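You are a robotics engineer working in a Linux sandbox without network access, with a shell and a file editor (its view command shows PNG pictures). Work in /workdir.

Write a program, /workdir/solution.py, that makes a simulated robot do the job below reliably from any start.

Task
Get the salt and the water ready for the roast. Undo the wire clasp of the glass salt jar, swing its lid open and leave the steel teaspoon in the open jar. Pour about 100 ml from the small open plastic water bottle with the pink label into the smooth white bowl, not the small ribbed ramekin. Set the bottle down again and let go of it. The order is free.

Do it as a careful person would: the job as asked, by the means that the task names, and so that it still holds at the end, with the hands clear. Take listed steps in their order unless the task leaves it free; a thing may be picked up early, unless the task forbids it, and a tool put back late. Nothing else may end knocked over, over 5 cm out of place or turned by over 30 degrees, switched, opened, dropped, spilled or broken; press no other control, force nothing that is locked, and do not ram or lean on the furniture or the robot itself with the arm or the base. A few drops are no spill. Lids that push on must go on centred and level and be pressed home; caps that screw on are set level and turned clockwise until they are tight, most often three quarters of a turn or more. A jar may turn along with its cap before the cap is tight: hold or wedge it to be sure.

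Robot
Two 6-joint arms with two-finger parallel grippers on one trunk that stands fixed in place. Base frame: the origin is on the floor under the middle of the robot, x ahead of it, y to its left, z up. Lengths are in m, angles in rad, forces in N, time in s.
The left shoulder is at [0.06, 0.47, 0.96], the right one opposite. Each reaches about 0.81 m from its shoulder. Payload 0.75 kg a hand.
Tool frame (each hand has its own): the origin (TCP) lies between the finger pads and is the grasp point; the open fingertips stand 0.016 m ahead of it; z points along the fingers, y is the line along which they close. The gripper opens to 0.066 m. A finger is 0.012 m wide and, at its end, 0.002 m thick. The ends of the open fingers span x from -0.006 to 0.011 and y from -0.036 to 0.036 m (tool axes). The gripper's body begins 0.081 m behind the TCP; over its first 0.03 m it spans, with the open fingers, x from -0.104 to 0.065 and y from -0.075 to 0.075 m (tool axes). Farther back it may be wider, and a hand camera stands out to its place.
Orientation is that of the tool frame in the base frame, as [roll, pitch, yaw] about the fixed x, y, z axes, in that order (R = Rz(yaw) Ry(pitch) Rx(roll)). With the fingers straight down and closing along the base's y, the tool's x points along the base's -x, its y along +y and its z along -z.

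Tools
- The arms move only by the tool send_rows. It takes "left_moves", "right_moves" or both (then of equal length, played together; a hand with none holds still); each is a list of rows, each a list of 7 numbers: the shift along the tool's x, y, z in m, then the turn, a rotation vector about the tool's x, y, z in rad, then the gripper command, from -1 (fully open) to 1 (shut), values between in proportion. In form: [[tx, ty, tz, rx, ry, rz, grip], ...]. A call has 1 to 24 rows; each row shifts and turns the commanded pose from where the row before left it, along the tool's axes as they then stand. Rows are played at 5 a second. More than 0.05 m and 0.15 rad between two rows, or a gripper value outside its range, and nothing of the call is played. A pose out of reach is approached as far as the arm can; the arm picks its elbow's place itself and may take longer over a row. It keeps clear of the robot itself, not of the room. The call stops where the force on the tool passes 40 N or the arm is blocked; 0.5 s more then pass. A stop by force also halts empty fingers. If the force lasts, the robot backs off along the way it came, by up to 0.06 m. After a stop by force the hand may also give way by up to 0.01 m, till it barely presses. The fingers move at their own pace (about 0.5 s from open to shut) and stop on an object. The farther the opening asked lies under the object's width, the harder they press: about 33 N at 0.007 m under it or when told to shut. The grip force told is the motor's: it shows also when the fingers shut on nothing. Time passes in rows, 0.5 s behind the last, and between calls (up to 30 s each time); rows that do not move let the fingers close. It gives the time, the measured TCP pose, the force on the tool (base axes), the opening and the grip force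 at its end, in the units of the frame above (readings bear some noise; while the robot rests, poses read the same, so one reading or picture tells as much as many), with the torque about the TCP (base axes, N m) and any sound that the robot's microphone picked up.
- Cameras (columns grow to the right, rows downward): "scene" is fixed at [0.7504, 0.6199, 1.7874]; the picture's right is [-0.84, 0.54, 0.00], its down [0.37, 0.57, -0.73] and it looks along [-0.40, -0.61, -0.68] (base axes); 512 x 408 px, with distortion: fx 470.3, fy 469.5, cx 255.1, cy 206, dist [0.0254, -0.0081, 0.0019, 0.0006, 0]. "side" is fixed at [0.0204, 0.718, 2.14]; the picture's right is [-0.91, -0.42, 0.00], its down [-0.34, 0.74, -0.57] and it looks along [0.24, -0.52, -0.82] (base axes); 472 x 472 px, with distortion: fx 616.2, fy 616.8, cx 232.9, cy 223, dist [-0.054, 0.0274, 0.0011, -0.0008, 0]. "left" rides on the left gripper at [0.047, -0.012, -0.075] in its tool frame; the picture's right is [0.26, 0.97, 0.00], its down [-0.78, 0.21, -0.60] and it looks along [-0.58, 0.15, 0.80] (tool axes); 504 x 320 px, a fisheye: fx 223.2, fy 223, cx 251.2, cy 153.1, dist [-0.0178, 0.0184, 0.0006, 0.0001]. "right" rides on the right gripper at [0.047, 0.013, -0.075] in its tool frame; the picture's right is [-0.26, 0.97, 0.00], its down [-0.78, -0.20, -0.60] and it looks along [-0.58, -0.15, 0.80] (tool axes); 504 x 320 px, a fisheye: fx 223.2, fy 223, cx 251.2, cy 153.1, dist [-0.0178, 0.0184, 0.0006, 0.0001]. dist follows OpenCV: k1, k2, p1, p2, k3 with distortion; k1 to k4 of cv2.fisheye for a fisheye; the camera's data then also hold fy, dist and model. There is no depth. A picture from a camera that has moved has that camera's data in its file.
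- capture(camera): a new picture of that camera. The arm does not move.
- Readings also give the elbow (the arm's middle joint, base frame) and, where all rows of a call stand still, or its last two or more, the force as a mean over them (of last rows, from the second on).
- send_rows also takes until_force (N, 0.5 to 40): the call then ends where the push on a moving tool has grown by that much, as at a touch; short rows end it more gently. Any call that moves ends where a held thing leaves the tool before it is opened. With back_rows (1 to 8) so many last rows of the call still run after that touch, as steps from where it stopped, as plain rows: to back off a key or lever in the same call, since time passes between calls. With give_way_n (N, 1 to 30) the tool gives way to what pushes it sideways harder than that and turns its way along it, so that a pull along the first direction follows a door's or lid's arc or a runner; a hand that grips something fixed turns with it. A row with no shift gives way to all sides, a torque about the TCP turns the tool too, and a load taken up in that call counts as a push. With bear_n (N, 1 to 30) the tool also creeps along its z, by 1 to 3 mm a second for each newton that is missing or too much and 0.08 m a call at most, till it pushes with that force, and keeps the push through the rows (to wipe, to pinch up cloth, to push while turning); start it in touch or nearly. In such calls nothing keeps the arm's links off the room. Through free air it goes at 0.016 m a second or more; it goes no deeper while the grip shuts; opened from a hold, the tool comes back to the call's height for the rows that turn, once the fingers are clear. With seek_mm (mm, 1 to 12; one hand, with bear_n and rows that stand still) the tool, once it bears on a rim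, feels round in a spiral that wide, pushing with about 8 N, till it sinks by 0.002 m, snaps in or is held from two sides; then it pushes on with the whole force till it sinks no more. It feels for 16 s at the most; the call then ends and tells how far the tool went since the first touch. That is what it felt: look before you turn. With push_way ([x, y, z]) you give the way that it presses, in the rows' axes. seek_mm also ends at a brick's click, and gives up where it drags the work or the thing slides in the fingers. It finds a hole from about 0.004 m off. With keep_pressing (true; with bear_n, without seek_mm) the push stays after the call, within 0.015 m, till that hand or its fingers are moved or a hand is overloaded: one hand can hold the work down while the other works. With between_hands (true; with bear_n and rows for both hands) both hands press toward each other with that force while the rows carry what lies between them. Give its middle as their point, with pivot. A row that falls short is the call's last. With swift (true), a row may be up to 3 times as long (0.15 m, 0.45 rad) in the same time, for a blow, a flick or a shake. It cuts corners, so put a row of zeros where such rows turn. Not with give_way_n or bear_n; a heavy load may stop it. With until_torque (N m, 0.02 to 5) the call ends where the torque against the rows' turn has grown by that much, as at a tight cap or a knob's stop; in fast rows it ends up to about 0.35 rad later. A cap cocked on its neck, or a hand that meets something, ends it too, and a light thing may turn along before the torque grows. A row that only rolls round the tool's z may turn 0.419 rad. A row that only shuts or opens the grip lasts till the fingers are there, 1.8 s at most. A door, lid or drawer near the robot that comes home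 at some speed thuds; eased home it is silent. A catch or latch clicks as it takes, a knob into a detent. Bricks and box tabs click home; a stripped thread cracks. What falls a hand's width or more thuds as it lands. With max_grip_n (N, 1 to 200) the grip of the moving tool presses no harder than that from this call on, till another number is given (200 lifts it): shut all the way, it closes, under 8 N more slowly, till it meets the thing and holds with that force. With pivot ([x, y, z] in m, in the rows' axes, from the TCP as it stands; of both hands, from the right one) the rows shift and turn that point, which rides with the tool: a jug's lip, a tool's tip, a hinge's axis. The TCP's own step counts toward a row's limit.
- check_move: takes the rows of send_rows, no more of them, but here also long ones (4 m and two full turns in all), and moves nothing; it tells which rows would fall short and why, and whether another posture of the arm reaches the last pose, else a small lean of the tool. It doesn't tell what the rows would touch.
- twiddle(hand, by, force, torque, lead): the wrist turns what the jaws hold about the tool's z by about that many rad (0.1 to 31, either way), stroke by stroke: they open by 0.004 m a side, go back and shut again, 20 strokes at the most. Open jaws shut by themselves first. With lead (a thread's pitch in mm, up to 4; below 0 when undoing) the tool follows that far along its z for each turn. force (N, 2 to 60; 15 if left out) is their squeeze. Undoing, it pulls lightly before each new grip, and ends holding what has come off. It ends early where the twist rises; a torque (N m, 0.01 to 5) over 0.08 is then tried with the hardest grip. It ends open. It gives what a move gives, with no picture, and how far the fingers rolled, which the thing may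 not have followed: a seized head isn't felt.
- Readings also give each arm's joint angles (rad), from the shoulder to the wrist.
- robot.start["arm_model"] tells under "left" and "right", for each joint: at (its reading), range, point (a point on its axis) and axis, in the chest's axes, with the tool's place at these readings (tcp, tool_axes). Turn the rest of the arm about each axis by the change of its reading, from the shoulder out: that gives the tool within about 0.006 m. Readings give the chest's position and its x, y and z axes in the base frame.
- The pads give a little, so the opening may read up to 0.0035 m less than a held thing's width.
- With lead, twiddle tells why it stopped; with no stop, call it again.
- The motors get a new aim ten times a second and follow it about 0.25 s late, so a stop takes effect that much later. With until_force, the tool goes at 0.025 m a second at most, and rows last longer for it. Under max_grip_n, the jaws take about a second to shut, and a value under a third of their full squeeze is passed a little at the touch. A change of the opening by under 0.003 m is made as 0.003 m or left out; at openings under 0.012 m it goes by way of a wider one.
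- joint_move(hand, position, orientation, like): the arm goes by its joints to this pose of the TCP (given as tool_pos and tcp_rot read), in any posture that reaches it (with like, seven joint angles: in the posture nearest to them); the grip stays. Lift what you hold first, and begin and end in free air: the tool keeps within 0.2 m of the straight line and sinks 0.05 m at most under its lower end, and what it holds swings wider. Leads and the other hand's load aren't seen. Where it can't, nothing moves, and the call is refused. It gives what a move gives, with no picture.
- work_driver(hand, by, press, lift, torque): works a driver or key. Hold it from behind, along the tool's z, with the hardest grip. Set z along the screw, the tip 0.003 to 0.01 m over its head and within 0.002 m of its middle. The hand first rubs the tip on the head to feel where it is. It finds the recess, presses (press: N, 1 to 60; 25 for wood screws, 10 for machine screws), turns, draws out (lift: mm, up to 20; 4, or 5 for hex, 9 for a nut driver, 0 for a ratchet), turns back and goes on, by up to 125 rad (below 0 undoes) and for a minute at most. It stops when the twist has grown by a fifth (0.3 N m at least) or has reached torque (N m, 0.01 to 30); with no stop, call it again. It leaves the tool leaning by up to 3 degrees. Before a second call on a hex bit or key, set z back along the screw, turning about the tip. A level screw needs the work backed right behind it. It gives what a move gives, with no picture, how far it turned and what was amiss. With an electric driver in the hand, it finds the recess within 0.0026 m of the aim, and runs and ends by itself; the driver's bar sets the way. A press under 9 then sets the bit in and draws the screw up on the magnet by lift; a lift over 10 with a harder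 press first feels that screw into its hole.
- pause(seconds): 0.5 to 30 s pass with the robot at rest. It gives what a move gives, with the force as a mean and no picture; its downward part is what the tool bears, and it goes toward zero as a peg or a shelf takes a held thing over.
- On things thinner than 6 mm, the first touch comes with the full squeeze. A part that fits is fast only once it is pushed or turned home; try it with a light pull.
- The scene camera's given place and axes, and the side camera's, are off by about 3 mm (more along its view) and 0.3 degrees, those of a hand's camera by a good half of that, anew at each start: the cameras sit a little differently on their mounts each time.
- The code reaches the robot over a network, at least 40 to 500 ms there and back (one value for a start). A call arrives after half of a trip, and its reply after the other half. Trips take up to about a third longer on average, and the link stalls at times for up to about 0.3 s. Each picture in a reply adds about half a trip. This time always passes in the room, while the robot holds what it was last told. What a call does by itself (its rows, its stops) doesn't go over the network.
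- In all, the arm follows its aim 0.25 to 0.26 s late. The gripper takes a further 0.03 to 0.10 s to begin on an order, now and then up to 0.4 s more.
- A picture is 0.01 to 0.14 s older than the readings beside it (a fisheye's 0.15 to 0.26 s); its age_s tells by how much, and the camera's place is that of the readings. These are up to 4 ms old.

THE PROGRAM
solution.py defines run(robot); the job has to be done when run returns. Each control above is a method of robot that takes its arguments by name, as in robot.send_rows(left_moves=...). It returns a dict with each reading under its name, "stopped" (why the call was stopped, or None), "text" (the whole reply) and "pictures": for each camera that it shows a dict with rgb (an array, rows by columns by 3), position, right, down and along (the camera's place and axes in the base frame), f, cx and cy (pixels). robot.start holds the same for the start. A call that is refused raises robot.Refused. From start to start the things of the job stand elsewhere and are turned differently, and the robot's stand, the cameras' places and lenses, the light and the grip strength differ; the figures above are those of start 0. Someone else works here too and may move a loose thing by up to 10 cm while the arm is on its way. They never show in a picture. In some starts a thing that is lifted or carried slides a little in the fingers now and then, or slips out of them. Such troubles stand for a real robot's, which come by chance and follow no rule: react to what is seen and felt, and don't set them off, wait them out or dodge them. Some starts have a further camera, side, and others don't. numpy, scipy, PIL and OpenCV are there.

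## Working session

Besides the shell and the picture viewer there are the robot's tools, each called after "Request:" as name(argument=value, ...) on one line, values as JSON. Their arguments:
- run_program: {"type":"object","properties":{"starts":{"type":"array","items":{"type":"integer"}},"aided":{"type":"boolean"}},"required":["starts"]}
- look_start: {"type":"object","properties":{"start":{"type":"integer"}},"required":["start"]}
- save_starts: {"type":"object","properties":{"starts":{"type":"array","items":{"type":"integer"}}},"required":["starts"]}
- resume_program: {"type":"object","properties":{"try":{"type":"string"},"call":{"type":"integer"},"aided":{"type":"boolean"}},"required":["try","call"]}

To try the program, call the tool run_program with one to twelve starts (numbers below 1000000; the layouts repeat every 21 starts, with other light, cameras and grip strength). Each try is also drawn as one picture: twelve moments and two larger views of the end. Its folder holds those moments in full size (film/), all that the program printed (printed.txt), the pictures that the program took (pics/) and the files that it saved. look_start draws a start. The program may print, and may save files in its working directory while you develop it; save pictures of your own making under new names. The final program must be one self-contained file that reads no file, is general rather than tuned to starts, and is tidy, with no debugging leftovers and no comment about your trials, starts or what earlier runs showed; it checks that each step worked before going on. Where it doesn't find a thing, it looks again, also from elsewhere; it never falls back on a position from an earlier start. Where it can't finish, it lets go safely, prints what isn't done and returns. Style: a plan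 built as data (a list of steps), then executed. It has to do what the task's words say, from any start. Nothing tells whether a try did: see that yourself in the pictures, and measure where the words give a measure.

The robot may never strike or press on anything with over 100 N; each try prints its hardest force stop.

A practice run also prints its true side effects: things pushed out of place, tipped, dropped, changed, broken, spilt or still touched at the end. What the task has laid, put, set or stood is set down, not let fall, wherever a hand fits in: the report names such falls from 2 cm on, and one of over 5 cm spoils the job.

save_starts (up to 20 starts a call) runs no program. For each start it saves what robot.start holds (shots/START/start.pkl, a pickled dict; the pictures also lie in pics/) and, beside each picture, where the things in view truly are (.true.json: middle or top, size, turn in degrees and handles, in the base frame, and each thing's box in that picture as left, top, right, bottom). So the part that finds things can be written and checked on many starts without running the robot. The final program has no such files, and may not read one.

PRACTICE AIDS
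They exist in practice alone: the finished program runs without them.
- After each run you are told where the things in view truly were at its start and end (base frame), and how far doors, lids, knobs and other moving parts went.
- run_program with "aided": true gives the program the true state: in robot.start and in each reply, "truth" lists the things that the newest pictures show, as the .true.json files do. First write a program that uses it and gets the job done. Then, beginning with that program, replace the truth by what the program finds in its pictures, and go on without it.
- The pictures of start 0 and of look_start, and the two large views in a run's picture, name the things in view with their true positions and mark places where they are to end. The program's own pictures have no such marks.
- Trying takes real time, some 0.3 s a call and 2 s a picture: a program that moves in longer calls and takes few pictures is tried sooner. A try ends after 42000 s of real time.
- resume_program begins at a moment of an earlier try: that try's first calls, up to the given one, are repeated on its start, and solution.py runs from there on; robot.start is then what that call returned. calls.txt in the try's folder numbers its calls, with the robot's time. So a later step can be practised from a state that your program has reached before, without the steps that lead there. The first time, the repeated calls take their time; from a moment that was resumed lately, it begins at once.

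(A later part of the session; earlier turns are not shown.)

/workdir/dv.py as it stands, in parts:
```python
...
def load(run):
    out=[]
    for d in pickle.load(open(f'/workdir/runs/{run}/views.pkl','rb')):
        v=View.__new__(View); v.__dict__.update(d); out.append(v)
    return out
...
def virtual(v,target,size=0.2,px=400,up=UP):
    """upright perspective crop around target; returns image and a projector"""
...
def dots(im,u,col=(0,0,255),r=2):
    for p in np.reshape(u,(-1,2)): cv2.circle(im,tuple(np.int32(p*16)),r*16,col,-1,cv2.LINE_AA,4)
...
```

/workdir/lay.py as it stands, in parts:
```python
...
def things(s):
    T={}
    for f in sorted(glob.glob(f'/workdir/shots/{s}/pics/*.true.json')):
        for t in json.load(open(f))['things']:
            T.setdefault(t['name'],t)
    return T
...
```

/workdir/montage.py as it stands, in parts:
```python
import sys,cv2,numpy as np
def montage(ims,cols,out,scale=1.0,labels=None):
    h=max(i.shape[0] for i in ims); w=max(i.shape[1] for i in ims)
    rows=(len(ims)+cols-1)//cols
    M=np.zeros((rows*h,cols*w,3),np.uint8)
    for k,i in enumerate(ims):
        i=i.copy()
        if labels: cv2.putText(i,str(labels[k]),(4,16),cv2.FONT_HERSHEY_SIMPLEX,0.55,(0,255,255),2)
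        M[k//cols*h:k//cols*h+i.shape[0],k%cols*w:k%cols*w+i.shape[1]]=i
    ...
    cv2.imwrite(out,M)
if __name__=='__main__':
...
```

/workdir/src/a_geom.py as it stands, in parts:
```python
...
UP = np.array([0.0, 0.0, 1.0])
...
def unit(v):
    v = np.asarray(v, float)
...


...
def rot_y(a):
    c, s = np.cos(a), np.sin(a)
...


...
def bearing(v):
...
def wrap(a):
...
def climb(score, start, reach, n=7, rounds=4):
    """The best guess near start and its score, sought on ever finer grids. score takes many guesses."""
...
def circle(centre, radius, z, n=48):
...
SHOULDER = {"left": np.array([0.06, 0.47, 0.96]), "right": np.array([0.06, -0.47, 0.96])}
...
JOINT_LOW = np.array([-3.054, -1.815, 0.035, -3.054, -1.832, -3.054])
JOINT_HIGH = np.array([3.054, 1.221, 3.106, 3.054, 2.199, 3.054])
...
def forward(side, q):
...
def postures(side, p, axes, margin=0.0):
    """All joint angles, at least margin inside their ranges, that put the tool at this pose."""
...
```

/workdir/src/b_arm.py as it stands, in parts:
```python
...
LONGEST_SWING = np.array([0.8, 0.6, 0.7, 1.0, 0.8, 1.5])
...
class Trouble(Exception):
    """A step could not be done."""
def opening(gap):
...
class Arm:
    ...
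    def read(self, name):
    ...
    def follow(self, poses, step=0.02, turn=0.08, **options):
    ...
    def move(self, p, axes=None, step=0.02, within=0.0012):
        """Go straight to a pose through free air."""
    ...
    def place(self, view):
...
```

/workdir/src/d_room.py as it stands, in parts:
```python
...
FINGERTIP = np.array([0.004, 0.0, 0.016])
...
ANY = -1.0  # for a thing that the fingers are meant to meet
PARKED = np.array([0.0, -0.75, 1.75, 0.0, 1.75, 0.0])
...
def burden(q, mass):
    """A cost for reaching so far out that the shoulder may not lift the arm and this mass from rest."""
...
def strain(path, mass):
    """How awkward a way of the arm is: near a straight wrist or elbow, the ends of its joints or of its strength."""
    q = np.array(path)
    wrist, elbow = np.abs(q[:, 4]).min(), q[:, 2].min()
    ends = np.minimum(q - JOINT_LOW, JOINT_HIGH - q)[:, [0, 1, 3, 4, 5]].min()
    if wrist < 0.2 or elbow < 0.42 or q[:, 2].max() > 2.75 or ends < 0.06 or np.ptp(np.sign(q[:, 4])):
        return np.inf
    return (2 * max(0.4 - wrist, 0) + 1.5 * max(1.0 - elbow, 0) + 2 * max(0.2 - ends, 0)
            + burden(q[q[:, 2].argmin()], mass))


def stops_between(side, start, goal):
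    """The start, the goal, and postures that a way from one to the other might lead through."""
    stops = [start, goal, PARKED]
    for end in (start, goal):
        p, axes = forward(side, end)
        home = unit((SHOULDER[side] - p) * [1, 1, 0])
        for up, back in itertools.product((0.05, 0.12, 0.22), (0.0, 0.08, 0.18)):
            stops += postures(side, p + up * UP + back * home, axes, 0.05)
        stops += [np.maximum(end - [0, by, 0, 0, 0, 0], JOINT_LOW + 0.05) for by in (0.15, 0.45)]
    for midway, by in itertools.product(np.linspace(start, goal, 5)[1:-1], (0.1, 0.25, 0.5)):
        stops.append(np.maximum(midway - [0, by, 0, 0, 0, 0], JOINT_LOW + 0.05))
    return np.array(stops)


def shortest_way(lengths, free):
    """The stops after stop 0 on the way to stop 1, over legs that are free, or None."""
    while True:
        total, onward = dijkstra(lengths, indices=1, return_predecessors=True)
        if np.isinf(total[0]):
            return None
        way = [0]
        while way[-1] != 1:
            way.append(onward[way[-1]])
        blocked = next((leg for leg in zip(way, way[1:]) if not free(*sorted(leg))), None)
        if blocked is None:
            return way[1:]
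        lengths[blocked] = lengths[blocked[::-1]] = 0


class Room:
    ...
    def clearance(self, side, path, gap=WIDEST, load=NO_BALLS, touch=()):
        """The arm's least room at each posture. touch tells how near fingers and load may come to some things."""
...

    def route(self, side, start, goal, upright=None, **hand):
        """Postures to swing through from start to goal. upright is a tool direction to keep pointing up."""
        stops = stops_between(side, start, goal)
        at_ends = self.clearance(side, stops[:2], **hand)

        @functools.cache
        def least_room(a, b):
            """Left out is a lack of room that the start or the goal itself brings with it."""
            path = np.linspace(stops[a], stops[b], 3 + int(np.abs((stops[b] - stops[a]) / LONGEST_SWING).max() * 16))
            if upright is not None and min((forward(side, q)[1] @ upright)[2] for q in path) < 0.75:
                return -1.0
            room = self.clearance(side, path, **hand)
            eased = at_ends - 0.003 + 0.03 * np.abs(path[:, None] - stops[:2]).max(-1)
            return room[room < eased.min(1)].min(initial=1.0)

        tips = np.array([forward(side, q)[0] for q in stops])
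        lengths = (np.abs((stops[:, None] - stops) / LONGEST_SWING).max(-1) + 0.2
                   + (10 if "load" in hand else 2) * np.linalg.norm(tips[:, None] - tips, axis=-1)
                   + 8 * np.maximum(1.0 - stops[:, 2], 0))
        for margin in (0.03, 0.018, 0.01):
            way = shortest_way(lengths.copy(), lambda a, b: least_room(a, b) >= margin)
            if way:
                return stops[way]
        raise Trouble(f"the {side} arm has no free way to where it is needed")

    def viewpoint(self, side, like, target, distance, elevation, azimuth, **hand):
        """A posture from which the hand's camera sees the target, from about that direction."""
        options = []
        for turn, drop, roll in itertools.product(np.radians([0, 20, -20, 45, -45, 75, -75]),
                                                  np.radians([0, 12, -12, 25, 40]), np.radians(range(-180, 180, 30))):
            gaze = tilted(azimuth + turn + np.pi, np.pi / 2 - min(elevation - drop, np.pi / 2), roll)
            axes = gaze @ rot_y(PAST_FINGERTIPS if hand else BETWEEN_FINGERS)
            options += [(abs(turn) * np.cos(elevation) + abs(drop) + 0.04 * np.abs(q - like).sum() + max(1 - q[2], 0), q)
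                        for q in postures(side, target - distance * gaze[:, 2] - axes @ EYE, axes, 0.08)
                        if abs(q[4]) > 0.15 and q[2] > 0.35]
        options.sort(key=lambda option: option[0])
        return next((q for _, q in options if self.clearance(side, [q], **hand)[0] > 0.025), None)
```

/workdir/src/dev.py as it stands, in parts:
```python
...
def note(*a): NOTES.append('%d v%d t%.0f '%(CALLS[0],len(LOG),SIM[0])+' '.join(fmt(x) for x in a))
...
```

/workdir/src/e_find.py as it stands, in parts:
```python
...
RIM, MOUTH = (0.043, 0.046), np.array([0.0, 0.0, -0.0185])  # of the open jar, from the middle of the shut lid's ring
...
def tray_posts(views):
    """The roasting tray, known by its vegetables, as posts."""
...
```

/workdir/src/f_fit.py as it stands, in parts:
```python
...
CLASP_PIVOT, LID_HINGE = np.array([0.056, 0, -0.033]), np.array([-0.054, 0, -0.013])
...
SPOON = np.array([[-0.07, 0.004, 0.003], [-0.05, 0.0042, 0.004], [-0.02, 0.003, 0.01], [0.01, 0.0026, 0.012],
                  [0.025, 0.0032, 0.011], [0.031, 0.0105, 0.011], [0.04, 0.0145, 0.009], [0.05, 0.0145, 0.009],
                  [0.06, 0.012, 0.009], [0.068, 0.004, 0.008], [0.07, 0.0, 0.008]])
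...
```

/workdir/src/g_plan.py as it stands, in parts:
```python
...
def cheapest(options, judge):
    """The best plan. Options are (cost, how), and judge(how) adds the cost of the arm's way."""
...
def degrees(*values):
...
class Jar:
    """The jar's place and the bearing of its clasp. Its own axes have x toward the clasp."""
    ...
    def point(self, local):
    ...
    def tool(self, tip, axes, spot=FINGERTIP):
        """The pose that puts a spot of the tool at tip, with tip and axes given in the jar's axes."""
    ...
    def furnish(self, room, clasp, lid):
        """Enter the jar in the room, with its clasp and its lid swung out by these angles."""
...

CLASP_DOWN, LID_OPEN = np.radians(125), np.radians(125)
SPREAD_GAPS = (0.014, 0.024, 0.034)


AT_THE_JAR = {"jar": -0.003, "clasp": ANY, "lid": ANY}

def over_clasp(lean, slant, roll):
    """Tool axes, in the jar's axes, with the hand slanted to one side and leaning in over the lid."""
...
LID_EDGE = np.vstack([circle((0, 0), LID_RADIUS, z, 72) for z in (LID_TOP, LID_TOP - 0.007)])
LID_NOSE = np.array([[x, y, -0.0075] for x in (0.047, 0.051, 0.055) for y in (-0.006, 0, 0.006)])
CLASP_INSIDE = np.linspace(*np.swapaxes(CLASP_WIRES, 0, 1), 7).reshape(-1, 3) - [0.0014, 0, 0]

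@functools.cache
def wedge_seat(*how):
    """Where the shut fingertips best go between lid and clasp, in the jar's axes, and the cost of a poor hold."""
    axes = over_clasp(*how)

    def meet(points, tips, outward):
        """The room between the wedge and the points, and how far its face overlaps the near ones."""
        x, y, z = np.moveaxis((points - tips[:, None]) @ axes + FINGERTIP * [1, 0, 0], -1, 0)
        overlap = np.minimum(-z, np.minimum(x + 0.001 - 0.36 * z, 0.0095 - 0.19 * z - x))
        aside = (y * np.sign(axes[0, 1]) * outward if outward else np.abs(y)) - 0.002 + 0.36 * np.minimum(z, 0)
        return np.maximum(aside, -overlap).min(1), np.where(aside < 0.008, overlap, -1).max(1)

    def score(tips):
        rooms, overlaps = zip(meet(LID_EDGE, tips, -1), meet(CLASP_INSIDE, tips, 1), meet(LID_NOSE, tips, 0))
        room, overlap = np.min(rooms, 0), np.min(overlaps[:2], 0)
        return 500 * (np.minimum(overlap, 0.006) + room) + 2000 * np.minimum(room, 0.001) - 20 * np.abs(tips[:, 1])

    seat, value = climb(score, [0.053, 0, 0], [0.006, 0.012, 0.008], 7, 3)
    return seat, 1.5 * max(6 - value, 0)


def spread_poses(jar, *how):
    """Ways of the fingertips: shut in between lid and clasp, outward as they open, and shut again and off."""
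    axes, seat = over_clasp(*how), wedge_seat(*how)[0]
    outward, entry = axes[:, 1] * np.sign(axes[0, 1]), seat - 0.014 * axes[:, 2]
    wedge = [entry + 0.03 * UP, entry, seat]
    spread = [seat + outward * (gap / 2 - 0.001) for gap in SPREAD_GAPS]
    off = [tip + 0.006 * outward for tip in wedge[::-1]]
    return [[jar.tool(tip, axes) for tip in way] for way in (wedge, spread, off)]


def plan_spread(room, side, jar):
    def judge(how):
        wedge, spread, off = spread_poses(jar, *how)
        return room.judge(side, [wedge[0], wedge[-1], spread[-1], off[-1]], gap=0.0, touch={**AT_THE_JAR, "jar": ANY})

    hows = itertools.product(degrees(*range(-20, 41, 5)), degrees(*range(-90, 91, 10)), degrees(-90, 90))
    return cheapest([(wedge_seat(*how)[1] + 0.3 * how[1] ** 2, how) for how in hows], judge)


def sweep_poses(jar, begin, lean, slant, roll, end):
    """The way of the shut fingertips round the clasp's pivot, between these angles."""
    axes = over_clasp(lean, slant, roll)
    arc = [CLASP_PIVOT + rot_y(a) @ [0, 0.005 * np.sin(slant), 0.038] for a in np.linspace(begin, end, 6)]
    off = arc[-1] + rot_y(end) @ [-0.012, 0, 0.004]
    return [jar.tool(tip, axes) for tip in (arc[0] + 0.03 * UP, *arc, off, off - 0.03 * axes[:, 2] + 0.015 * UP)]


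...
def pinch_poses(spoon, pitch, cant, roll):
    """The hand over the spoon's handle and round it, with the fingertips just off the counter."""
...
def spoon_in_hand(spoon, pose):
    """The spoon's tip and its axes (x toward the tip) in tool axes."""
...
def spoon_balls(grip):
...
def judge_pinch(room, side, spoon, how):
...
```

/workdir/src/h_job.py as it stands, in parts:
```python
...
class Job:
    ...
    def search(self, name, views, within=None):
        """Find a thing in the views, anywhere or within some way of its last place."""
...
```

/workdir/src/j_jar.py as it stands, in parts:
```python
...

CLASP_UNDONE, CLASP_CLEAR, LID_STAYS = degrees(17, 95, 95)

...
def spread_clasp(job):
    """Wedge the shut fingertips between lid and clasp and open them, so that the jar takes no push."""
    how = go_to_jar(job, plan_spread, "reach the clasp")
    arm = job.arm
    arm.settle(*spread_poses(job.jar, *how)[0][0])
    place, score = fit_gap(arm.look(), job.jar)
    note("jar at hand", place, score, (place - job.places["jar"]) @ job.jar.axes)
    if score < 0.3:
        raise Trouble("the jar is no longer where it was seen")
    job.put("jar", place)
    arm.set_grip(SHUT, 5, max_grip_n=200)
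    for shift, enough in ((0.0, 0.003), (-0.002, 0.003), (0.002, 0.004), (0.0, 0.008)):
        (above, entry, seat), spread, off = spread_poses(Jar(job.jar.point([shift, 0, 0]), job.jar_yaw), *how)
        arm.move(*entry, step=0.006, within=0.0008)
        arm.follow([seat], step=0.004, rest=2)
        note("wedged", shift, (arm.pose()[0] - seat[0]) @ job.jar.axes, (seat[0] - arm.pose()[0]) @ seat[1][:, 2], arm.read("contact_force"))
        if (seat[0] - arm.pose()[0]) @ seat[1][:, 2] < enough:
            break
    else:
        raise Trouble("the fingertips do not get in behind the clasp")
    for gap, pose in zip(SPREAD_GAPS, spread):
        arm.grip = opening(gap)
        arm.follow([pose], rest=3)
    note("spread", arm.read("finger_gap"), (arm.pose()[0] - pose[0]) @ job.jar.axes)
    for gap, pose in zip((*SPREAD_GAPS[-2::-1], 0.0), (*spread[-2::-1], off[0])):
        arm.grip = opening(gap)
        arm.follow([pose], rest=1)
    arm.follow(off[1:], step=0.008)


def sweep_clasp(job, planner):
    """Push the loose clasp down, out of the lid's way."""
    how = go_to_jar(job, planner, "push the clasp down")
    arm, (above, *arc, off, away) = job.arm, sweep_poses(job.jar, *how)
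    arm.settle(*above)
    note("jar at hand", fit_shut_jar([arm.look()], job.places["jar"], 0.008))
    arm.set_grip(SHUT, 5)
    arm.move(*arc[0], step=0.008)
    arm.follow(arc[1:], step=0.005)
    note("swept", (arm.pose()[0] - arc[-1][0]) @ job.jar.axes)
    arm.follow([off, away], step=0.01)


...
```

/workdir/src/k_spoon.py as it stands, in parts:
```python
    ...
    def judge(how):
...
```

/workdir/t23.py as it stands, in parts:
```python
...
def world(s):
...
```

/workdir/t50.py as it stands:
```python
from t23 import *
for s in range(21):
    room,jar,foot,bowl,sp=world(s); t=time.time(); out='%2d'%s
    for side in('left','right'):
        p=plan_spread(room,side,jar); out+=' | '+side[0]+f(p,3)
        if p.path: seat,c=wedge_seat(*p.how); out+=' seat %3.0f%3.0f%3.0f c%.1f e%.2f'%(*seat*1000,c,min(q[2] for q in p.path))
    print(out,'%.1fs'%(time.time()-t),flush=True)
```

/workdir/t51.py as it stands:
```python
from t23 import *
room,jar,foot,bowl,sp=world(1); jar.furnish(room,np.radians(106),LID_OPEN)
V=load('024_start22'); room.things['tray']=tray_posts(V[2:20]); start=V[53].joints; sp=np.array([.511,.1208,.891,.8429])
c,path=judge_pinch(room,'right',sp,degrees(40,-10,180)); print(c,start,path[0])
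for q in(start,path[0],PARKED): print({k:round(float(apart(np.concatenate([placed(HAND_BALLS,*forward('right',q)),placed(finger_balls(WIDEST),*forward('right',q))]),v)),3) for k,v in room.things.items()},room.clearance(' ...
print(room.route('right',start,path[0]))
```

```bash
cd /workdir
cat > t54.py <<'E'
from t23 import *
def poses(jar,lean,slant,roll):
    axes=over_clasp(lean,slant,roll); return [jar.tool(np.array(t),axes) for t in([.052,0,.025],[.052,0,-.003],[.068,0,-.003])]
for s in range(21):
    room,jar,foot,bowl,sp=world(s); out='%2d '%s
    del room.things['bottle']
    for side in('left','right'):
        c=jar.point([.052,0,0])-SHOULDER[side]; out+=' || %s D%.2f a%4.0f'%(side[0],np.hypot(*c[:2]),np.degrees(wrap(bearing(c)-jar.yaw)))
        for leans in((0,),(-10,10),(-20,20),(-30,30)):
            got='   -      '
            for sl in sorted(range(-90,91,5),key=abs):
                R=[(room.judge(side,poses(jar,*degrees(l,sl,r)),gap=0.0,touch={**AT_THE_JAR,'jar':ANY}),l) for l in leans for r in(90,-90)]
                (c,path),l=min(R,key=lambda x:x[0][0])
                if path and min(q[2] for q in path)>.55: got='%3d:%3d %.1f'%(l,sl,c); break
            out+=' |%11s'%got
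    print(out,flush=True)
E
python3 t54.py 2>&1 | cut -c1-200
```

```text
 0  || l D0.68 a 109 |  0: 45 0.6 |-10: 45 0.4 |-20: 45 0.4 |-30: 40 0.4 || r D0.41 a-135 |  0:  0 0.0 |-10:  0 0.0 |-20:  0 0.0 |-30:  0 0.0
 1  || l D0.77 a  56 |    -       |    -       | 20: 75 1.5 |    -       || r D0.48 a 150 |  0:  0 0.2 |-10:  0 0.0 |-20:  0 0.0 |-30:  0 0.0
 2  || l D0.67 a-142 |  0:-70 0.6 |-10:-55 0.5 |-20:-40 0.6 |-30:-30 0.5 || r D0.56 a -43 |  0:-25 0.4 | 10:-10 0.7 | 20:  0 0.6 | 30:  0 0.1
 3  || l D0.58 a-104 |  0:-20 0.6 |-10:-20 0.5 |-20:-15 0.5 |-30:-15 0.4 || r D0.62 a  -1 |    -       |    -       |    -       | 30:  0 0.6
 4  || l D0.60 a 125 |  0: 30 0.5 |-10: 25 0.4 |-20: 15 0.6 |-30: 10 0.5 || r D0.57 a-128 |  0:-20 0.6 |-10:-15 0.4 |-20: -5 0.6 |-30:  0 0.4
 5  || l D0.53 a-113 |  0: -5 0.7 |-10: -5 0.4 |-20:  0 0.5 |-30:  0 0.2 || r D0.57 a   5 |    -       | 10: 50 0.6 | 20:  0 0.4 | 30:  0 0.0
 6  || l D0.59 a 115 |  0: 25 0.4 |-10: 20 0.4 |-20: 15 0.5 |-30: 10 0.5 || r D0.51 a-128 |  0: -5 0.4 |-10:  0 0.3 |-20:  0 0.0 |-30:  0 0.0
 7  || l D0.68 a -24 |    -       |    -       | 20:-65 1.1 | 30:-40 0.9 || r D0.55 a  74 |  0: 15 0.4 | 10: 10 0.7 | 20: 10 0.4 | 30:  5 0.6
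 8  || l D0.57 a  60 |  0: 20 0.5 | 10: 15 0.5 | 20: 10 0.4 | 30:  5 0.4 || r D0.51 a-178 |  0:-10 0.7 |-10:  0 0.1 |-20:  0 0.0 |-30:  0 0.0
 9  || l D0.56 a 118 |  0: 15 0.6 |-10: 10 0.6 |-20:  5 0.6 |-30:  0 0.5 || r D0.58 a-131 |  0:-25 0.5 |-10:-15 0.6 |-20:-10 0.4 |-30:  0 0.5
10  || l D0.57 a-152 |  0:-35 0.6 |-10:-15 0.7 |-20:  0 0.5 |-30:  0 0.0 || r D0.65 a -52 |  0:-50 0.4 | 10:-40 0.4 | 20:-30 0.6 | 30:-25 0.5
11  || l D0.67 a 113 |  0: 45 0.5 |-10: 40 0.5 |-20: 40 0.5 |-30: 35 0.5 || r D0.44 a-134 |  0:  0 0.0 |-10:  0 0.0 |-20:  0 0.0 |-30:  0 0.0
12  || l D0.54 a-153 |  0:-20 0.5 |-10:  0 0.6 |-20:  0 0.0 |-30:  0 0.0 || r D0.68 a -52 |  0:-55 0.5 | 10:-45 0.5 | 20:-40 0.4 | 30:-30 0.7
13  || l D0.67 a 139 |  0: 65 0.5 |-10: 50 0.5 |-20: 40 0.5 |-30: 30 0.5 || r D0.43 a-106 |  0:  0 0.0 |-10:  0 0.0 |-20:  0 0.0 |-30:  0 0.0
14  || l D0.54 a 113 |  0: 10 0.6 |-10: 10 0.3 |-20:  5 0.4 |-30:  0 0.5 || r D0.52 a-124 |  0: -5 0.7 |-10:  0 0.5 |-20:  0 0.2 |-30:  0 0.0
15  || l D0.49 a -44 |  0:  0 0.4 | 10:  0 0.0 | 20:  0 0.0 | 30:  0 0.0 || r D0.68 a  62 |  0: 50 0.5 | 10: 45 0.4 | 20: 40 0.4 | 30: 35 0.7
16  || l D0.74 a 156 |    -       |    -       |    -       |-30: 85 0.6 || r D0.45 a-103 |  0:  0 0.0 |-10:  0 0.0 |-20:  0 0.0 |-30:  0 0.0
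17  || l D0.58 a -47 |  0:-25 0.5 | 10:-15 0.6 | 20: -5 0.6 | 30:  0 0.4 || r D0.69 a  48 |  0: 65 0.6 | 10: 50 0.6 | 20: 40 0.6 | 30: 35 0.7
18  || l D0.70 a -60 |  0:-55 0.5 | 10:-50 0.4 | 20:-45 0.4 | 30:-40 0.9 || r D0.52 a  40 |  0:  5 0.6 | 10:  0 0.3 | 20:  0 0.0 | 30:  0 0.0
19  || l D0.82 a -39 |    -       |    -       |    -       |    -       || r D0.70 a  36 |    -       |    -       | 20: 60 1.3 | 30: 45 1.0
20  || l D0.60 a  47 |  0: 35 0.5 | 10: 25 0.5 | 20: 15 0.5 | 30:  5 0.6 || r D0.47 a 169 |  0:  0 0.1 |-10:  0 0.0 |-20:  0 0.0 |-30:  0 0.0
```

```bash
cd /workdir && grep -vE 'truth' runs/026_start22/notes.txt | cut -c1-150 | tail -16; cat > t55.py <<'E'
from t23 import *
room,jar,foot,bowl,sp=world(1); jar=Jar(np.array([.4859,-.1491,1.038]),np.radians(-99.5)); jar.furnish(room,np.radians(135),LID_OPEN)
V=load('026_start22'); room.things['tray']=tray_posts(V[2:20]); sp=np.array([.5153,.102,.8932,.8279]); how=degrees(40,0,0)
c,path=judge_pinch(room,'right',sp,how); start=path[-1]; hand=dict(gap=.006,load=spoon_balls(spoon_in_hand(sp,pinch_poses(sp,*how)[1])))
t=jar.point(MOUTH); goal=room.viewpoint('right',start,t,.22,np.radians(75),bearing(SHOULDER['right']-t),**hand)
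print(start,goal,room.clearance('right',[start,goal],**hand))
for e in(start,goal):
    for by in(.15,.45): print(room.clearance('right',np.linspace(e,e-[0,by,0,0,0,0],12),**hand).round(3))
    print(room.clearance('right',np.linspace(e-[0,.45,0,0,0,0],PARKED,12),**hand).round(3))
print(room.route('right',start,goal,**hand))
E
python3 t55.py 2>&1 | cut -c1-200 | head -20
```

```text
478 v98 t682 locate jar [0.4859 -0.1491 1.038] 0.566
481 v99 t685 lid [-99 124.6] 0.665
497 v103 t706 locate spoon [0.5123 0.0995 0.8912 0.8254] 0.398
497 v103 t706 pinch 1.307 [40 0 0]
508 v104 t721 spoon at hand [0.513 0.1015 0.8942 0.8254] 0.479 [0.0008 0.002 0.003 0]
512 v104 t729 down [0.0007 -0.0001 -0.0026] (12.100 13.300 12.200)
513 v104 t731 gap 0.007
515 v104 t736    REFUSED joint_move it found no way there; nothing moved
521 v104 t749    REFUSED joint_move it found no way there; nothing moved
526 v105 t758 jar before spoon ([0.4861 -0.1475 1.039] 0.551) [0.4859 -0.1491 1.038]
526 v105 t758 stand 0.261 (2.932 0.279 -0.349 0.016)
536 v105 t773 in [0.0005 -0.0003 0.0024] (6.400 4.700 4.800)
556 v110 t797 locate jar [0.4852 -0.1476 1.038] 0.544
556 v110 t797 leaning 0.248
556 v110 t797 STEP take the hands away
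559 v110 t803 cpu 64.941
[ 0.9189  0.8748  0.6322 -0.0724  0.9398  0.1125] [ 0.7323  0.1446  1.1592 -0.1199  1.4375 -2.5282] [0.0197 0.049 ]
[ 0.02   0.014  0.008  0.002 -0.005 -0.012 -0.015 -0.016 -0.018 -0.016 -0.011 -0.008]
[ 0.02   0.002 -0.015 -0.016 -0.002  0.021  0.046  0.071  0.087  0.105  0.126  0.149]
[0.149 0.15  0.165 0.181 0.206 0.239 0.247 0.25  0.231 0.211 0.191 0.181]
[0.049 0.054 0.059 0.064 0.07  0.075 0.081 0.087 0.092 0.098 0.104 0.11 ]
[0.049 0.064 0.081 0.098 0.116 0.135 0.153 0.172 0.19  0.209 0.227 0.245]
[0.245 0.245 0.245 0.247 0.248 0.251 0.243 0.228 0.214 0.2   0.188 0.181]
Traceback (most recent call last):
  File "/workdir/t55.py", line 10, in <module>
    print(room.route('right',start,goal,**hand))
          ~~~~~~~~~~^^^^^^^^^^^^^^^^^^^^^^^^^^^
  File "src", line 658, in route
dv.Trouble: the right arm has no free way to where it is needed
```

```bash
cd /workdir && python3 - <<'E'
p='src/d_room.py'; s=open(p).read()
a=s.index('def stops_between'); b=s.index('def shortest_way')
s=s[:a]+'''def stops_between(side, start, goal, scattered):
    """Postures that a way from start to goal might lead through, with so many more scattered round each end."""
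    stops, chance = [PARKED], np.random.default_rng(0)
    for end in (start, goal):
        p, axes = forward(side, end)
        home = unit((SHOULDER[side] - p) * [1, 1, 0])
        for up, back in itertools.product((0.05, 0.12, 0.22), (0.0, 0.08, 0.18)):
            stops += postures(side, p + up * UP + back * home, axes, 0.05)
        stops += [end - [0, by, 0, 0, 0, 0] for by in (0.15, 0.45)]
        stops += list(end + chance.normal([0, -0.2, 0.1, 0, 0, 0], [0.25, 0.2, 0.2, 0.3, 0.3, 0.2], (scattered, 6)))
    for midway, by in itertools.product(np.linspace(start, goal, 5)[1:-1], (0.1, 0.25, 0.5)):
        stops.append(midway - [0, by, 0, 0, 0, 0])
    return np.clip(stops, JOINT_LOW + [0.05, 0.05, 0.4, 0.05, 0.05, 0.05], JOINT_HIGH - 0.05)


'''+s[b:]
a=s.index('    def route(self'); b=s.index('    def viewpoint(self')
s=s[:a]+'''    def route(self, side, start, goal, upright=None, **hand):
        """Postures to swing through from start to goal. upright is a tool direction to keep pointing up."""
        ends = np.array([start, goal])
        at_ends = self.clearance(side, ends, **hand)

        def free(path):
            """Near its ends a way may be as tight as they are."""
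            if upright is not None and min((forward(side, q)[1] @ upright)[2] for q in path) < 0.75:
                return False
            eased = at_ends - 0.003 + 0.03 * np.abs(path[:, None] - ends).max(-1)
            return (self.clearance(side, path, **hand) >= np.minimum(eased.min(1), margin)).all()

        def free_leg(a, b):
            return free(np.linspace(stops[a], stops[b], 3 + int(np.abs((stops[b] - stops[a]) / LONGEST_SWING).max() * 16)))

        for margin, scattered in ((0.03, 0), (0.018, 40), (0.01, 80)):
            stops = np.array([start, goal, *(q for q in stops_between(side, start, goal, scattered) if free(q[None]))])
            tips = np.array([forward(side, q)[0] for q in stops])
            lengths = (np.abs((stops[:, None] - stops) / LONGEST_SWING).max(-1) + 0.2
                       + (10 if "load" in hand else 2) * np.linalg.norm(tips[:, None] - tips, axis=-1)
                       + 8 * np.maximum(1.0 - stops[:, 2], 0))
            way = shortest_way(lengths, functools.cache(free_leg))
            if way:
                return stops[way]
        raise Trouble(f"the {side} arm has no free way to where it is needed")

'''+s[b:]
open(p,'w').write(s)
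E
time python3 t55.py 2>&1 | cut -c1-200 | tail -4;  time python3 t51.py 2>&1 | tail -3 | cut -c1-200; grep -h REFUSED runs/02[0-6]*/notes.txt | wc -l
```

```text
[0.245 0.245 0.245 0.247 0.248 0.251 0.243 0.228 0.214 0.2   0.188 0.181]
[[ 1.1158  0.8436  0.7473 -0.5004  0.8993 -0.0414]
 [ 1.0025  0.2013  1.1512 -0.088   1.6064 -2.5318]
 [ 0.7323  0.1446  1.1592 -0.1199  1.4375 -2.5282]]
{'counter': 0.289, 'back row': 1.0, 'tray': 1.0, 'jar': 1.0, 'clasp': 1.0, 'lid': 1.0, 'bottle': 1.0, 'bowl': 1.0} [0.2889]
[[ 1.3022  0.7453  1.0561  1.6867 -0.7447  0.2299]
 [ 1.0014  0.8179  0.8444  2.8184 -0.8229  0.235 ]]
6
real	0m1.197s
user	0m1.286s
sys	0m0.098s

real	0m1.331s
user	0m1.311s
sys	0m0.224s
```

```bash
cd /workdir && python3 - <<'E'
p='src/g_plan.py'; s=open(p).read()
a=s.index('@functools.cache\ndef wedge_seat'); b=s.index('def sweep_poses')
s=s[:a]+'''@functools.cache
def wedge_seat(*how):
    """Where the shut fingertips best go between lid and clasp, in the jar's axes, and the cost of a poor hold."""
    axes = over_clasp(*how)
    sprung = CLASP_PIVOT + (CLASP_INSIDE - CLASP_PIVOT) @ rot_y(CLASP_UNDONE).T

    def meet(points, tips, outward, near=0.008):
        """The room between the wedge and the points, and how far its face overlaps the near ones."""
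        x, y, z = np.moveaxis((points - tips[:, None]) @ axes + FINGERTIP * [1, 0, 0], -1, 0)
        overlap = np.minimum(-z, np.minimum(x + 0.001 - 0.36 * z, 0.0095 - 0.19 * z - x))
        aside = (y * np.sign(axes[0, 1]) * outward if outward else np.abs(y)) - 0.002 + 0.36 * np.minimum(z, 0)
        return np.maximum(aside, -overlap).min(1), np.where(aside < near, overlap, -1).max(1)

    def score(tips):
        rooms, overlaps = zip(meet(LID_EDGE, tips, -1), meet(CLASP_INSIDE, tips, 1), meet(LID_NOSE, tips, 0))
        room, overlap = np.min(rooms, 0), np.min([*overlaps[:2], meet(sprung, tips, 1, 1.0)[1]], 0)
        return 500 * (np.minimum(overlap, 0.006) + room) + 2000 * np.minimum(room, 0.001) - 20 * np.abs(tips[:, 1])

    seat, value = climb(score, [0.053, 0, 0], [0.006, 0.012, 0.008], 7, 3)
    return seat, 1.5 * max(6 - value, 0)


def spread_poses(jar, *how):
    """Ways of the fingertips: shut in between lid and clasp, outward as they open, and off the way they came."""
    axes, seat = over_clasp(*how), wedge_seat(*how)[0]
    outward, entry = axes[:, 1] * np.sign(axes[0, 1]), seat - 0.014 * axes[:, 2]
    wedge = [entry + 0.03 * UP, entry, seat - WEDGE_PRESS * UP]
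    spread = [wedge[-1] + outward * (gap / 2 - 0.001) for gap in SPREAD_GAPS]
    off = [seat + outward * (SPREAD_GAPS[-2] / 2 + 0.002) - back * axes[:, 2] for back in (0, 0.04)]
    return [[jar.tool(tip, axes) for tip in way] for way in (wedge, spread, off)]


def plan_spread(room, side, jar):
    """A slanted wedge tends to squeeze the jar away sideways, so the hand is kept as upright as the arm allows."""
    def judge(how):
        wedge, spread, off = spread_poses(jar, *how)
        return room.judge(side, [wedge[0], wedge[-1], spread[-1], off[-1]], gap=0.0, touch={**AT_THE_JAR, "jar": ANY})

    hows = itertools.product(degrees(*range(-20, 31, 5)), degrees(*range(-60, 61, 5)), degrees(-90, 90))
    return cheapest([(wedge_seat(*how)[1] + 4 * how[1] ** 2, how) for how in hows], judge)


'''+s[b:]
s=s.replace('''CLASP_DOWN, LID_OPEN = np.radians(125), np.radians(125)
SPREAD_GAPS = (0.014, 0.024, 0.034)


AT_THE_JAR''','''CLASP_UNDONE, CLASP_DOWN, LID_OPEN = degrees(20, 125, 125)
SPREAD_GAPS, WEDGE_PRESS = (0.01, 0.018, 0.026, 0.034), 0.0025
AT_THE_JAR''')
open(p,'w').write(s)
p='src/j_jar.py'; s=open(p).read()
s=s.replace('CLASP_UNDONE, CLASP_CLEAR, LID_STAYS = degrees(17, 95, 95)','CLASP_CLEAR, LID_STAYS = degrees(95, 95)')
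a=s.index('    for shift, enough in'); b=s.index('def sweep_clasp')
s=s[:a]+'''    for shift, enough in ((0.0, 0.003), (-0.002, 0.003), (0.002, 0.004), (0.0, 0.007)):
        (_, entry, pressed), spread, off = spread_poses(Jar(job.jar.point([shift, 0, 0]), job.jar_yaw), *how)
        arm.move(*entry, step=0.006, within=0.0008)
        arm.follow([pressed], step=0.004, rest=2)
        note("wedged", shift, (arm.pose()[0] - pressed[0] - WEDGE_PRESS * UP) @ job.jar.axes, arm.read("finger_gap") * 1000)
        if (arm.pose()[0] - pressed[0])[2] - WEDGE_PRESS < enough:
            break
    else:
        raise Trouble("the fingertips do not get in behind the clasp")
    for gap, pose in zip(SPREAD_GAPS, spread):
        arm.grip = opening(gap)
        arm.follow([pose], rest=3)
        note("spread", arm.read("finger_gap") * 1000, arm.read("grasp_force"), (arm.pose()[0] - pose[0] - WEDGE_PRESS * UP) @ job.jar.axes)
    arm.grip = opening(SPREAD_GAPS[-2])
    arm.follow(off[:1], rest=2)
    arm.follow(off[1:], step=0.008)


'''+s[b:]
open(p,'w').write(s)
E
python3 t50.py 2>&1 | cut -c1-150; python3 - <<'E'
exec(open('/workdir/dv.py').read())
for sl in(0,10,20,30,45): print(sl,' | '.join('%d: %2.0f %2.0f %2.0f c%.1f'%(l,*wedge_seat(*degrees(l,sl,90))[0]*1000,wedge_seat(*degrees(l,sl,90))[1]) for l in(-20,-10,0,10,15,20,30)))
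E
```

```text
 0 | l 2.9    -5   40   90 seat  50 -7  1 c0.2 e0.51 | r 0.6     0    0  -90 seat  52  0 -1 c0.6 e1.21 3.4s
 1 | l17.5    30   60   90 seat  57-12  7 c12.1 e0.45 | r 0.8     0   15   90 seat  51 -5 -1 c0.5 e1.00 0.1s
 2 | l 3.6   -20  -45  -90 seat  48  8 -0 c0.9 e0.81 | r 1.8     0  -25  -90 seat  51  8 -1 c0.5 e0.68 0.0s
 3 | l 1.4    -5  -25   90 seat  50  9 -1 c0.5 e0.88 | r 7.8    30  -10  -90 seat  57  0  0 c7.0 e0.54 0.1s
 4 | l 1.7    -5   30   90 seat  50 -8 -0 c0.3 e0.82 | r 1.3    -5  -25  -90 seat  50  8 -1 c0.4 e0.91 0.0s
 5 | l 0.9     0  -15  -90 seat  51  5 -1 c0.5 e0.91 | r 5.1    20   10   90 seat  56  2 -1 c4.4 e0.65 0.0s
 6 | l 1.4    -5   25   90 seat  50 -8 -1 c0.4 e0.84 | r 0.8     0  -15  -90 seat  51  5 -1 c0.5 e0.96 0.0s
 7 | l10.5    30  -45   90 seat  56 -0  6 c7.0 e0.61 | r 1.1     0   20   90 seat  51 -8 -1 c0.6 e0.94 0.1s
 8 | l 1.5    -5   30   90 seat  50 -8 -0 c0.3 e0.93 | r 1.5    -5    0  -90 seat  51  0 -1 c0.9 e0.64 0.0s
 9 | l 1.2    -5   25   90 seat  50 -8 -1 c0.4 e1.04 | r 1.5    -5  -30  -90 seat  50  8 -0 c0.3 e0.94 0.0s
10 | l 1.9    -5  -30  -90 seat  50  8 -0 c0.3 e0.66 | r 3.6     0  -45  -90 seat  51  6  1 c0.5 e0.60 0.0s
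11 | l 2.7    -5   40   90 seat  50 -7  1 c0.2 e0.61 | r 0.6     0    0  -90 seat  52  0 -1 c0.6 e1.03 0.0s
12 | l 1.4    -5  -25  -90 seat  50  8 -1 c0.4 e0.86 | r 4.3     0  -50  -90 seat  51  5  1 c0.5 e0.49 0.0s
13 | l 3.5   -20   45   90 seat  48 -8 -0 c0.9 e0.87 | r 0.6     0    0   90 seat  52  0 -1 c0.6 e1.06 0.0s
14 | l 1.1     0   15   90 seat  51 -5 -1 c0.5 e0.77 | r 0.9     0  -15  -90 seat  51  5 -1 c0.5 e0.87 0.0s
15 | l 0.8     0  -15  -90 seat  51  5 -1 c0.5 e0.99 | r 3.7     0   45   90 seat  51 -6  1 c0.5 e0.52 0.0s
16 | l  -                  | r 0.6     0    0   90 seat  52  0 -1 c0.6 e0.95 0.0s
17 | l 1.8     0  -30  -90 seat  51  7 -0 c0.5 e0.82 | r 5.9     0   60  -90 seat  51 -5  2 c0.7 e0.46 0.1s
18 | l 4.4     0  -50  -90 seat  51  5  1 c0.5 e0.47 | r 1.1     0   15   90 seat  51 -5 -1 c0.5 e0.78 0.0s
19 | l  -                  | r10.7    25   50  -90 seat  55  0  7 c6.5 e0.47 0.1s
20 | l 2.4     0   35   90 seat  51 -7  0 c0.4 e0.70 | r 0.8     0    0   90 seat  52  0 -1 c0.6 e0.86 0.0s
0 -20: 49  0  2 c3.8 | -10: 50  8 -1 c1.9 | 0: 52  0 -1 c0.6 | 10: 53  0 -2 c2.0 | 15: 55  0 -2 c3.3 | 20: 56  0 -1 c4.6 | 30: 57  0 -0 c7.3
10 -20: 48 -12  0 c3.2 | -10: 49 -11 -2 c1.3 | 0: 51 -10 -0 c0.7 | 10: 54  3 -1 c2.3 | 15: 54 -0 -1 c3.6 | 20: 56  2 -1 c4.4 | 30: 57  0  0 c7.0
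20 -20: 48 -12 -0 c2.3 | -10: 49 -8 -1 c1.0 | 0: 51 -8 -1 c0.6 | 10: 53  1 -0 c2.6 | 15: 54 -1  0 c3.9 | 20: 55  0  1 c5.0 | 30: 56 -1  2 c7.6
30 -20: 48 -11 -0 c1.8 | -10: 50 -8 -1 c0.8 | 0: 51 -7 -0 c0.5 | 10: 52 -4  0 c2.5 | 15: 53 -3  2 c4.2 | 20: 56  4  3 c5.4 | 30: 56 -1  4 c8.1
45 -20: 48 -8 -0 c0.9 | -10: 50 -7  0 c0.4 | 0: 51 -6  1 c0.5 | 10: 53 -3  3 c3.2 | 15: 54 -2  5 c5.0 | 20: 55  1  7 c6.4 | 30: 56 -1  7 c8.5
```

```bash
cd /workdir && sed -i 's/ - 20 \* np.abs(tips\[:, 1\])/ - 100 * np.abs(tips[:, 1] - 0.006 * axes[1, 2])/' src/g_plan.py && python3 - <<'E'
exec(open('/workdir/dv.py').read())
for sl in(0,10,20,30,45): print(sl,' | '.join('%d: %2.0f %2.0f %4.1f c%.1f'%(l,*wedge_seat(*degrees(l,sl,r))[0]*1000,wedge_seat(*degrees(l,sl,r))[1]) for l in(-10,0,10) for r in(90,-90)))
E
python3 t50.py 2>&1 | cut -c1-150
```

```text
0 -10: 50  0 -0.6 c1.7 | -10: 50  0 -0.6 c1.7 | 0: 52  0 -1.2 c0.6 | 0: 52  0 -1.2 c0.6 | 10: 53  0 -2.1 c2.0 | 10: 53  0 -2.1 c2.0
10 -10: 49 -11 -1.8 c2.7 | -10: 50  1  0.3 c2.3 | 0: 51 -2 -0.6 c1.0 | 0: 51  1 -0.9 c0.7 | 10: 53  2 -1.5 c2.5 | 10: 53  0 -1.2 c2.3
20 -10: 49 -8 -1.2 c2.3 | -10: 49 -5 -0.3 c2.6 | 0: 51 -1 -0.3 c1.1 | 0: 51 -1 -0.6 c1.2 | 10: 53  1 -0.3 c2.7 | 10: 53  1 -0.3 c2.7
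30 -10: 50 -8 -0.6 c2.1 | -10: 50 -8 -0.9 c2.2 | 0: 51 -4  0.0 c1.6 | 0: 51 -4 -0.3 c1.7 | 10: 52 -4  0.3 c3.4 | 10: 53  3  1.8 c3.2
45 -10: 50 -6  0.6 c1.8 | -10: 50 -7  0.3 c1.8 | 0: 51 -5  0.9 c1.8 | 0: 51 -6  0.6 c1.9 | 10: 53  0  4.4 c4.4 | 10: 53 -0  3.9 c4.2
 0 | l 4.3    -5   40   90 seat  50 -7  1 c1.6 e0.50 | r 0.6     0    0  -90 seat  52  0 -1 c0.6 e1.21 3.3s
 1 | l  -                  | r 0.9     0    5   90 seat  51  0 -1 c0.6 e0.82 0.1s
 2 | l 5.2   -20  -45  -90 seat  48  8 -0 c2.5 e0.81 | r 2.7     0  -25  -90 seat  51  0  0 c1.4 e0.63 0.0s
 3 | l 2.3     0  -20  -90 seat  51  1 -0 c1.1 e0.61 | r 7.9    30   -5  -90 seat  57 -0  0 c7.1 e0.53 0.1s
 4 | l 3.1    -5   30   90 seat  50 -4 -0 c1.7 e0.79 | r 2.4     0  -20  -90 seat  51  1 -0 c1.1 e0.50 0.0s
 5 | l 1.5     0  -10   90 seat  51 -1 -1 c0.7 e0.55 | r 5.2    20   10   90 seat  56  2 -1 c4.5 e0.65 0.0s
 6 | l 2.6     0   25   90 seat  51 -0  0 c1.4 e0.67 | r 1.2     0  -10   90 seat  51 -1 -1 c0.7 e0.70 0.0s
 7 | l10.6    30  -40   90 seat  56 -4  5 c7.4 e0.45 | r 1.8     0   15   90 seat  51 -1 -1 c1.0 e0.67 0.1s
 8 | l 2.3     0   20   90 seat  51 -1 -0 c1.1 e0.58 | r 1.5    -5    0  -90 seat  51  0 -1 c0.9 e0.64 0.0s
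 9 | l 2.0     0   20   90 seat  51 -1 -0 c1.1 e0.73 | r 2.8     0  -25  -90 seat  51  0  0 c1.4 e0.54 0.0s
10 | l 3.3    -5  -25  -90 seat  50  4 -1 c1.7 e0.47 | r 4.9     0  -45  -90 seat  51  5  1 c1.8 e0.60 0.1s
11 | l 4.2    -5   40   90 seat  50 -7  1 c1.6 e0.60 | r 0.6     0    0  -90 seat  52  0 -1 c0.6 e1.03 0.0s
12 | l 2.4     0  -20  -90 seat  51  1 -0 c1.1 e0.49 | r 5.7     0  -50  -90 seat  51  5  1 c1.9 e0.49 0.0s
13 | l 5.1   -10   45   90 seat  50 -6  1 c1.8 e0.43 | r 0.6     0    0   90 seat  52  0 -1 c0.6 e1.06 0.0s
14 | l 1.7     0   15   90 seat  51 -1 -1 c1.0 e0.74 | r 1.5     0  -10   90 seat  51 -1 -1 c0.7 e0.54 0.0s
15 | l 1.1     0  -10   90 seat  51 -1 -1 c0.7 e0.78 | r 5.0     0   45   90 seat  51 -5  1 c1.8 e0.51 0.0s
16 | l  -                  | r 0.6     0    0   90 seat  52  0 -1 c0.6 e0.95 0.0s
17 | l 2.8     0  -25  -90 seat  51  0  0 c1.4 e0.56 | r 7.3     5   55  -90 seat  52 -4  3 c2.8 e0.51 0.1s
18 | l 5.7     0  -50  -90 seat  51  5  1 c1.9 e0.47 | r 1.6     0   10  -90 seat  51  1 -1 c0.7 e0.45 0.0s
19 | l  -                  | r10.8    30   45  -90 seat  56  4  6 c7.1 e0.49 0.1s
20 | l 3.5     5   30   90 seat  51 -5 -1 c2.0 e0.68 | r 0.8     0    0   90 seat  52  0 -1 c0.6 e0.86 0.0s
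```

```bash
cd /workdir && python3 - <<'E'
p='src/d_room.py'; s=open(p).read()
s=s.replace('''    return (2 * max(0.4 - wrist, 0) + 1.5 * max(1.0 - elbow, 0) + 2 * max(0.2 - ends, 0)
            + burden(q[q[:, 2].argmin()], mass))''','''    return (2 * max(0.4 - wrist, 0) + 1.5 * max(1.0 - elbow, 0) + 15 * max(0.75 - elbow, 0) ** 2
            + 2 * max(0.2 - ends, 0) + burden(q[q[:, 2].argmin()], mass))''')
open(p,'w').write(s)
E
cat > t56.py <<'E'
from dv import *
import os
def hooks(runs):
  for r in runs:
    V=None; L=open(f'runs/{r}/notes.txt').read().split('\n'); pl=None
    for i,l in enumerate(L):
        if 'locate jar' in l: pl=np.array(re.search(r'\[(.*?)\]',l)[1].split(),float)
        elif re.search(r't\d+ clasp \[',l): yaw,ang=np.radians(np.array(re.search(r'\[(.*?)\]',l)[1].split(),float))
        elif 'jar at hand' in l and any(' under ' in x for x in L[i:i+3]):
            V=V or load(r); yield r,V[int(l.split()[1][1:])-1],Jar(pl,yaw),ang
RR=sorted(os.path.basename(d) for d in glob.glob('runs/02[46]*') if os.path.exists(d+'/views.pkl'))
if __name__=='__main__':
    ims=[];lab=[]
    for r,v,jar,ang in hooks(RR):
        im,pr=virtual(v,jar.point([.02,0,-.012]),.15,370); dots(im,pr(circle(jar.place,.049,jar.place[2]-.017,24)),r=1); dots(im,pr(jar.point(LID_NOSE[[-1,-3]])),(0,255,0),1); ims.append(im); lab.append(r)
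    montage(ims[:8],4,'v/a.png',1,lab)
E
python3 t56.py
```

```text
(no output)
```

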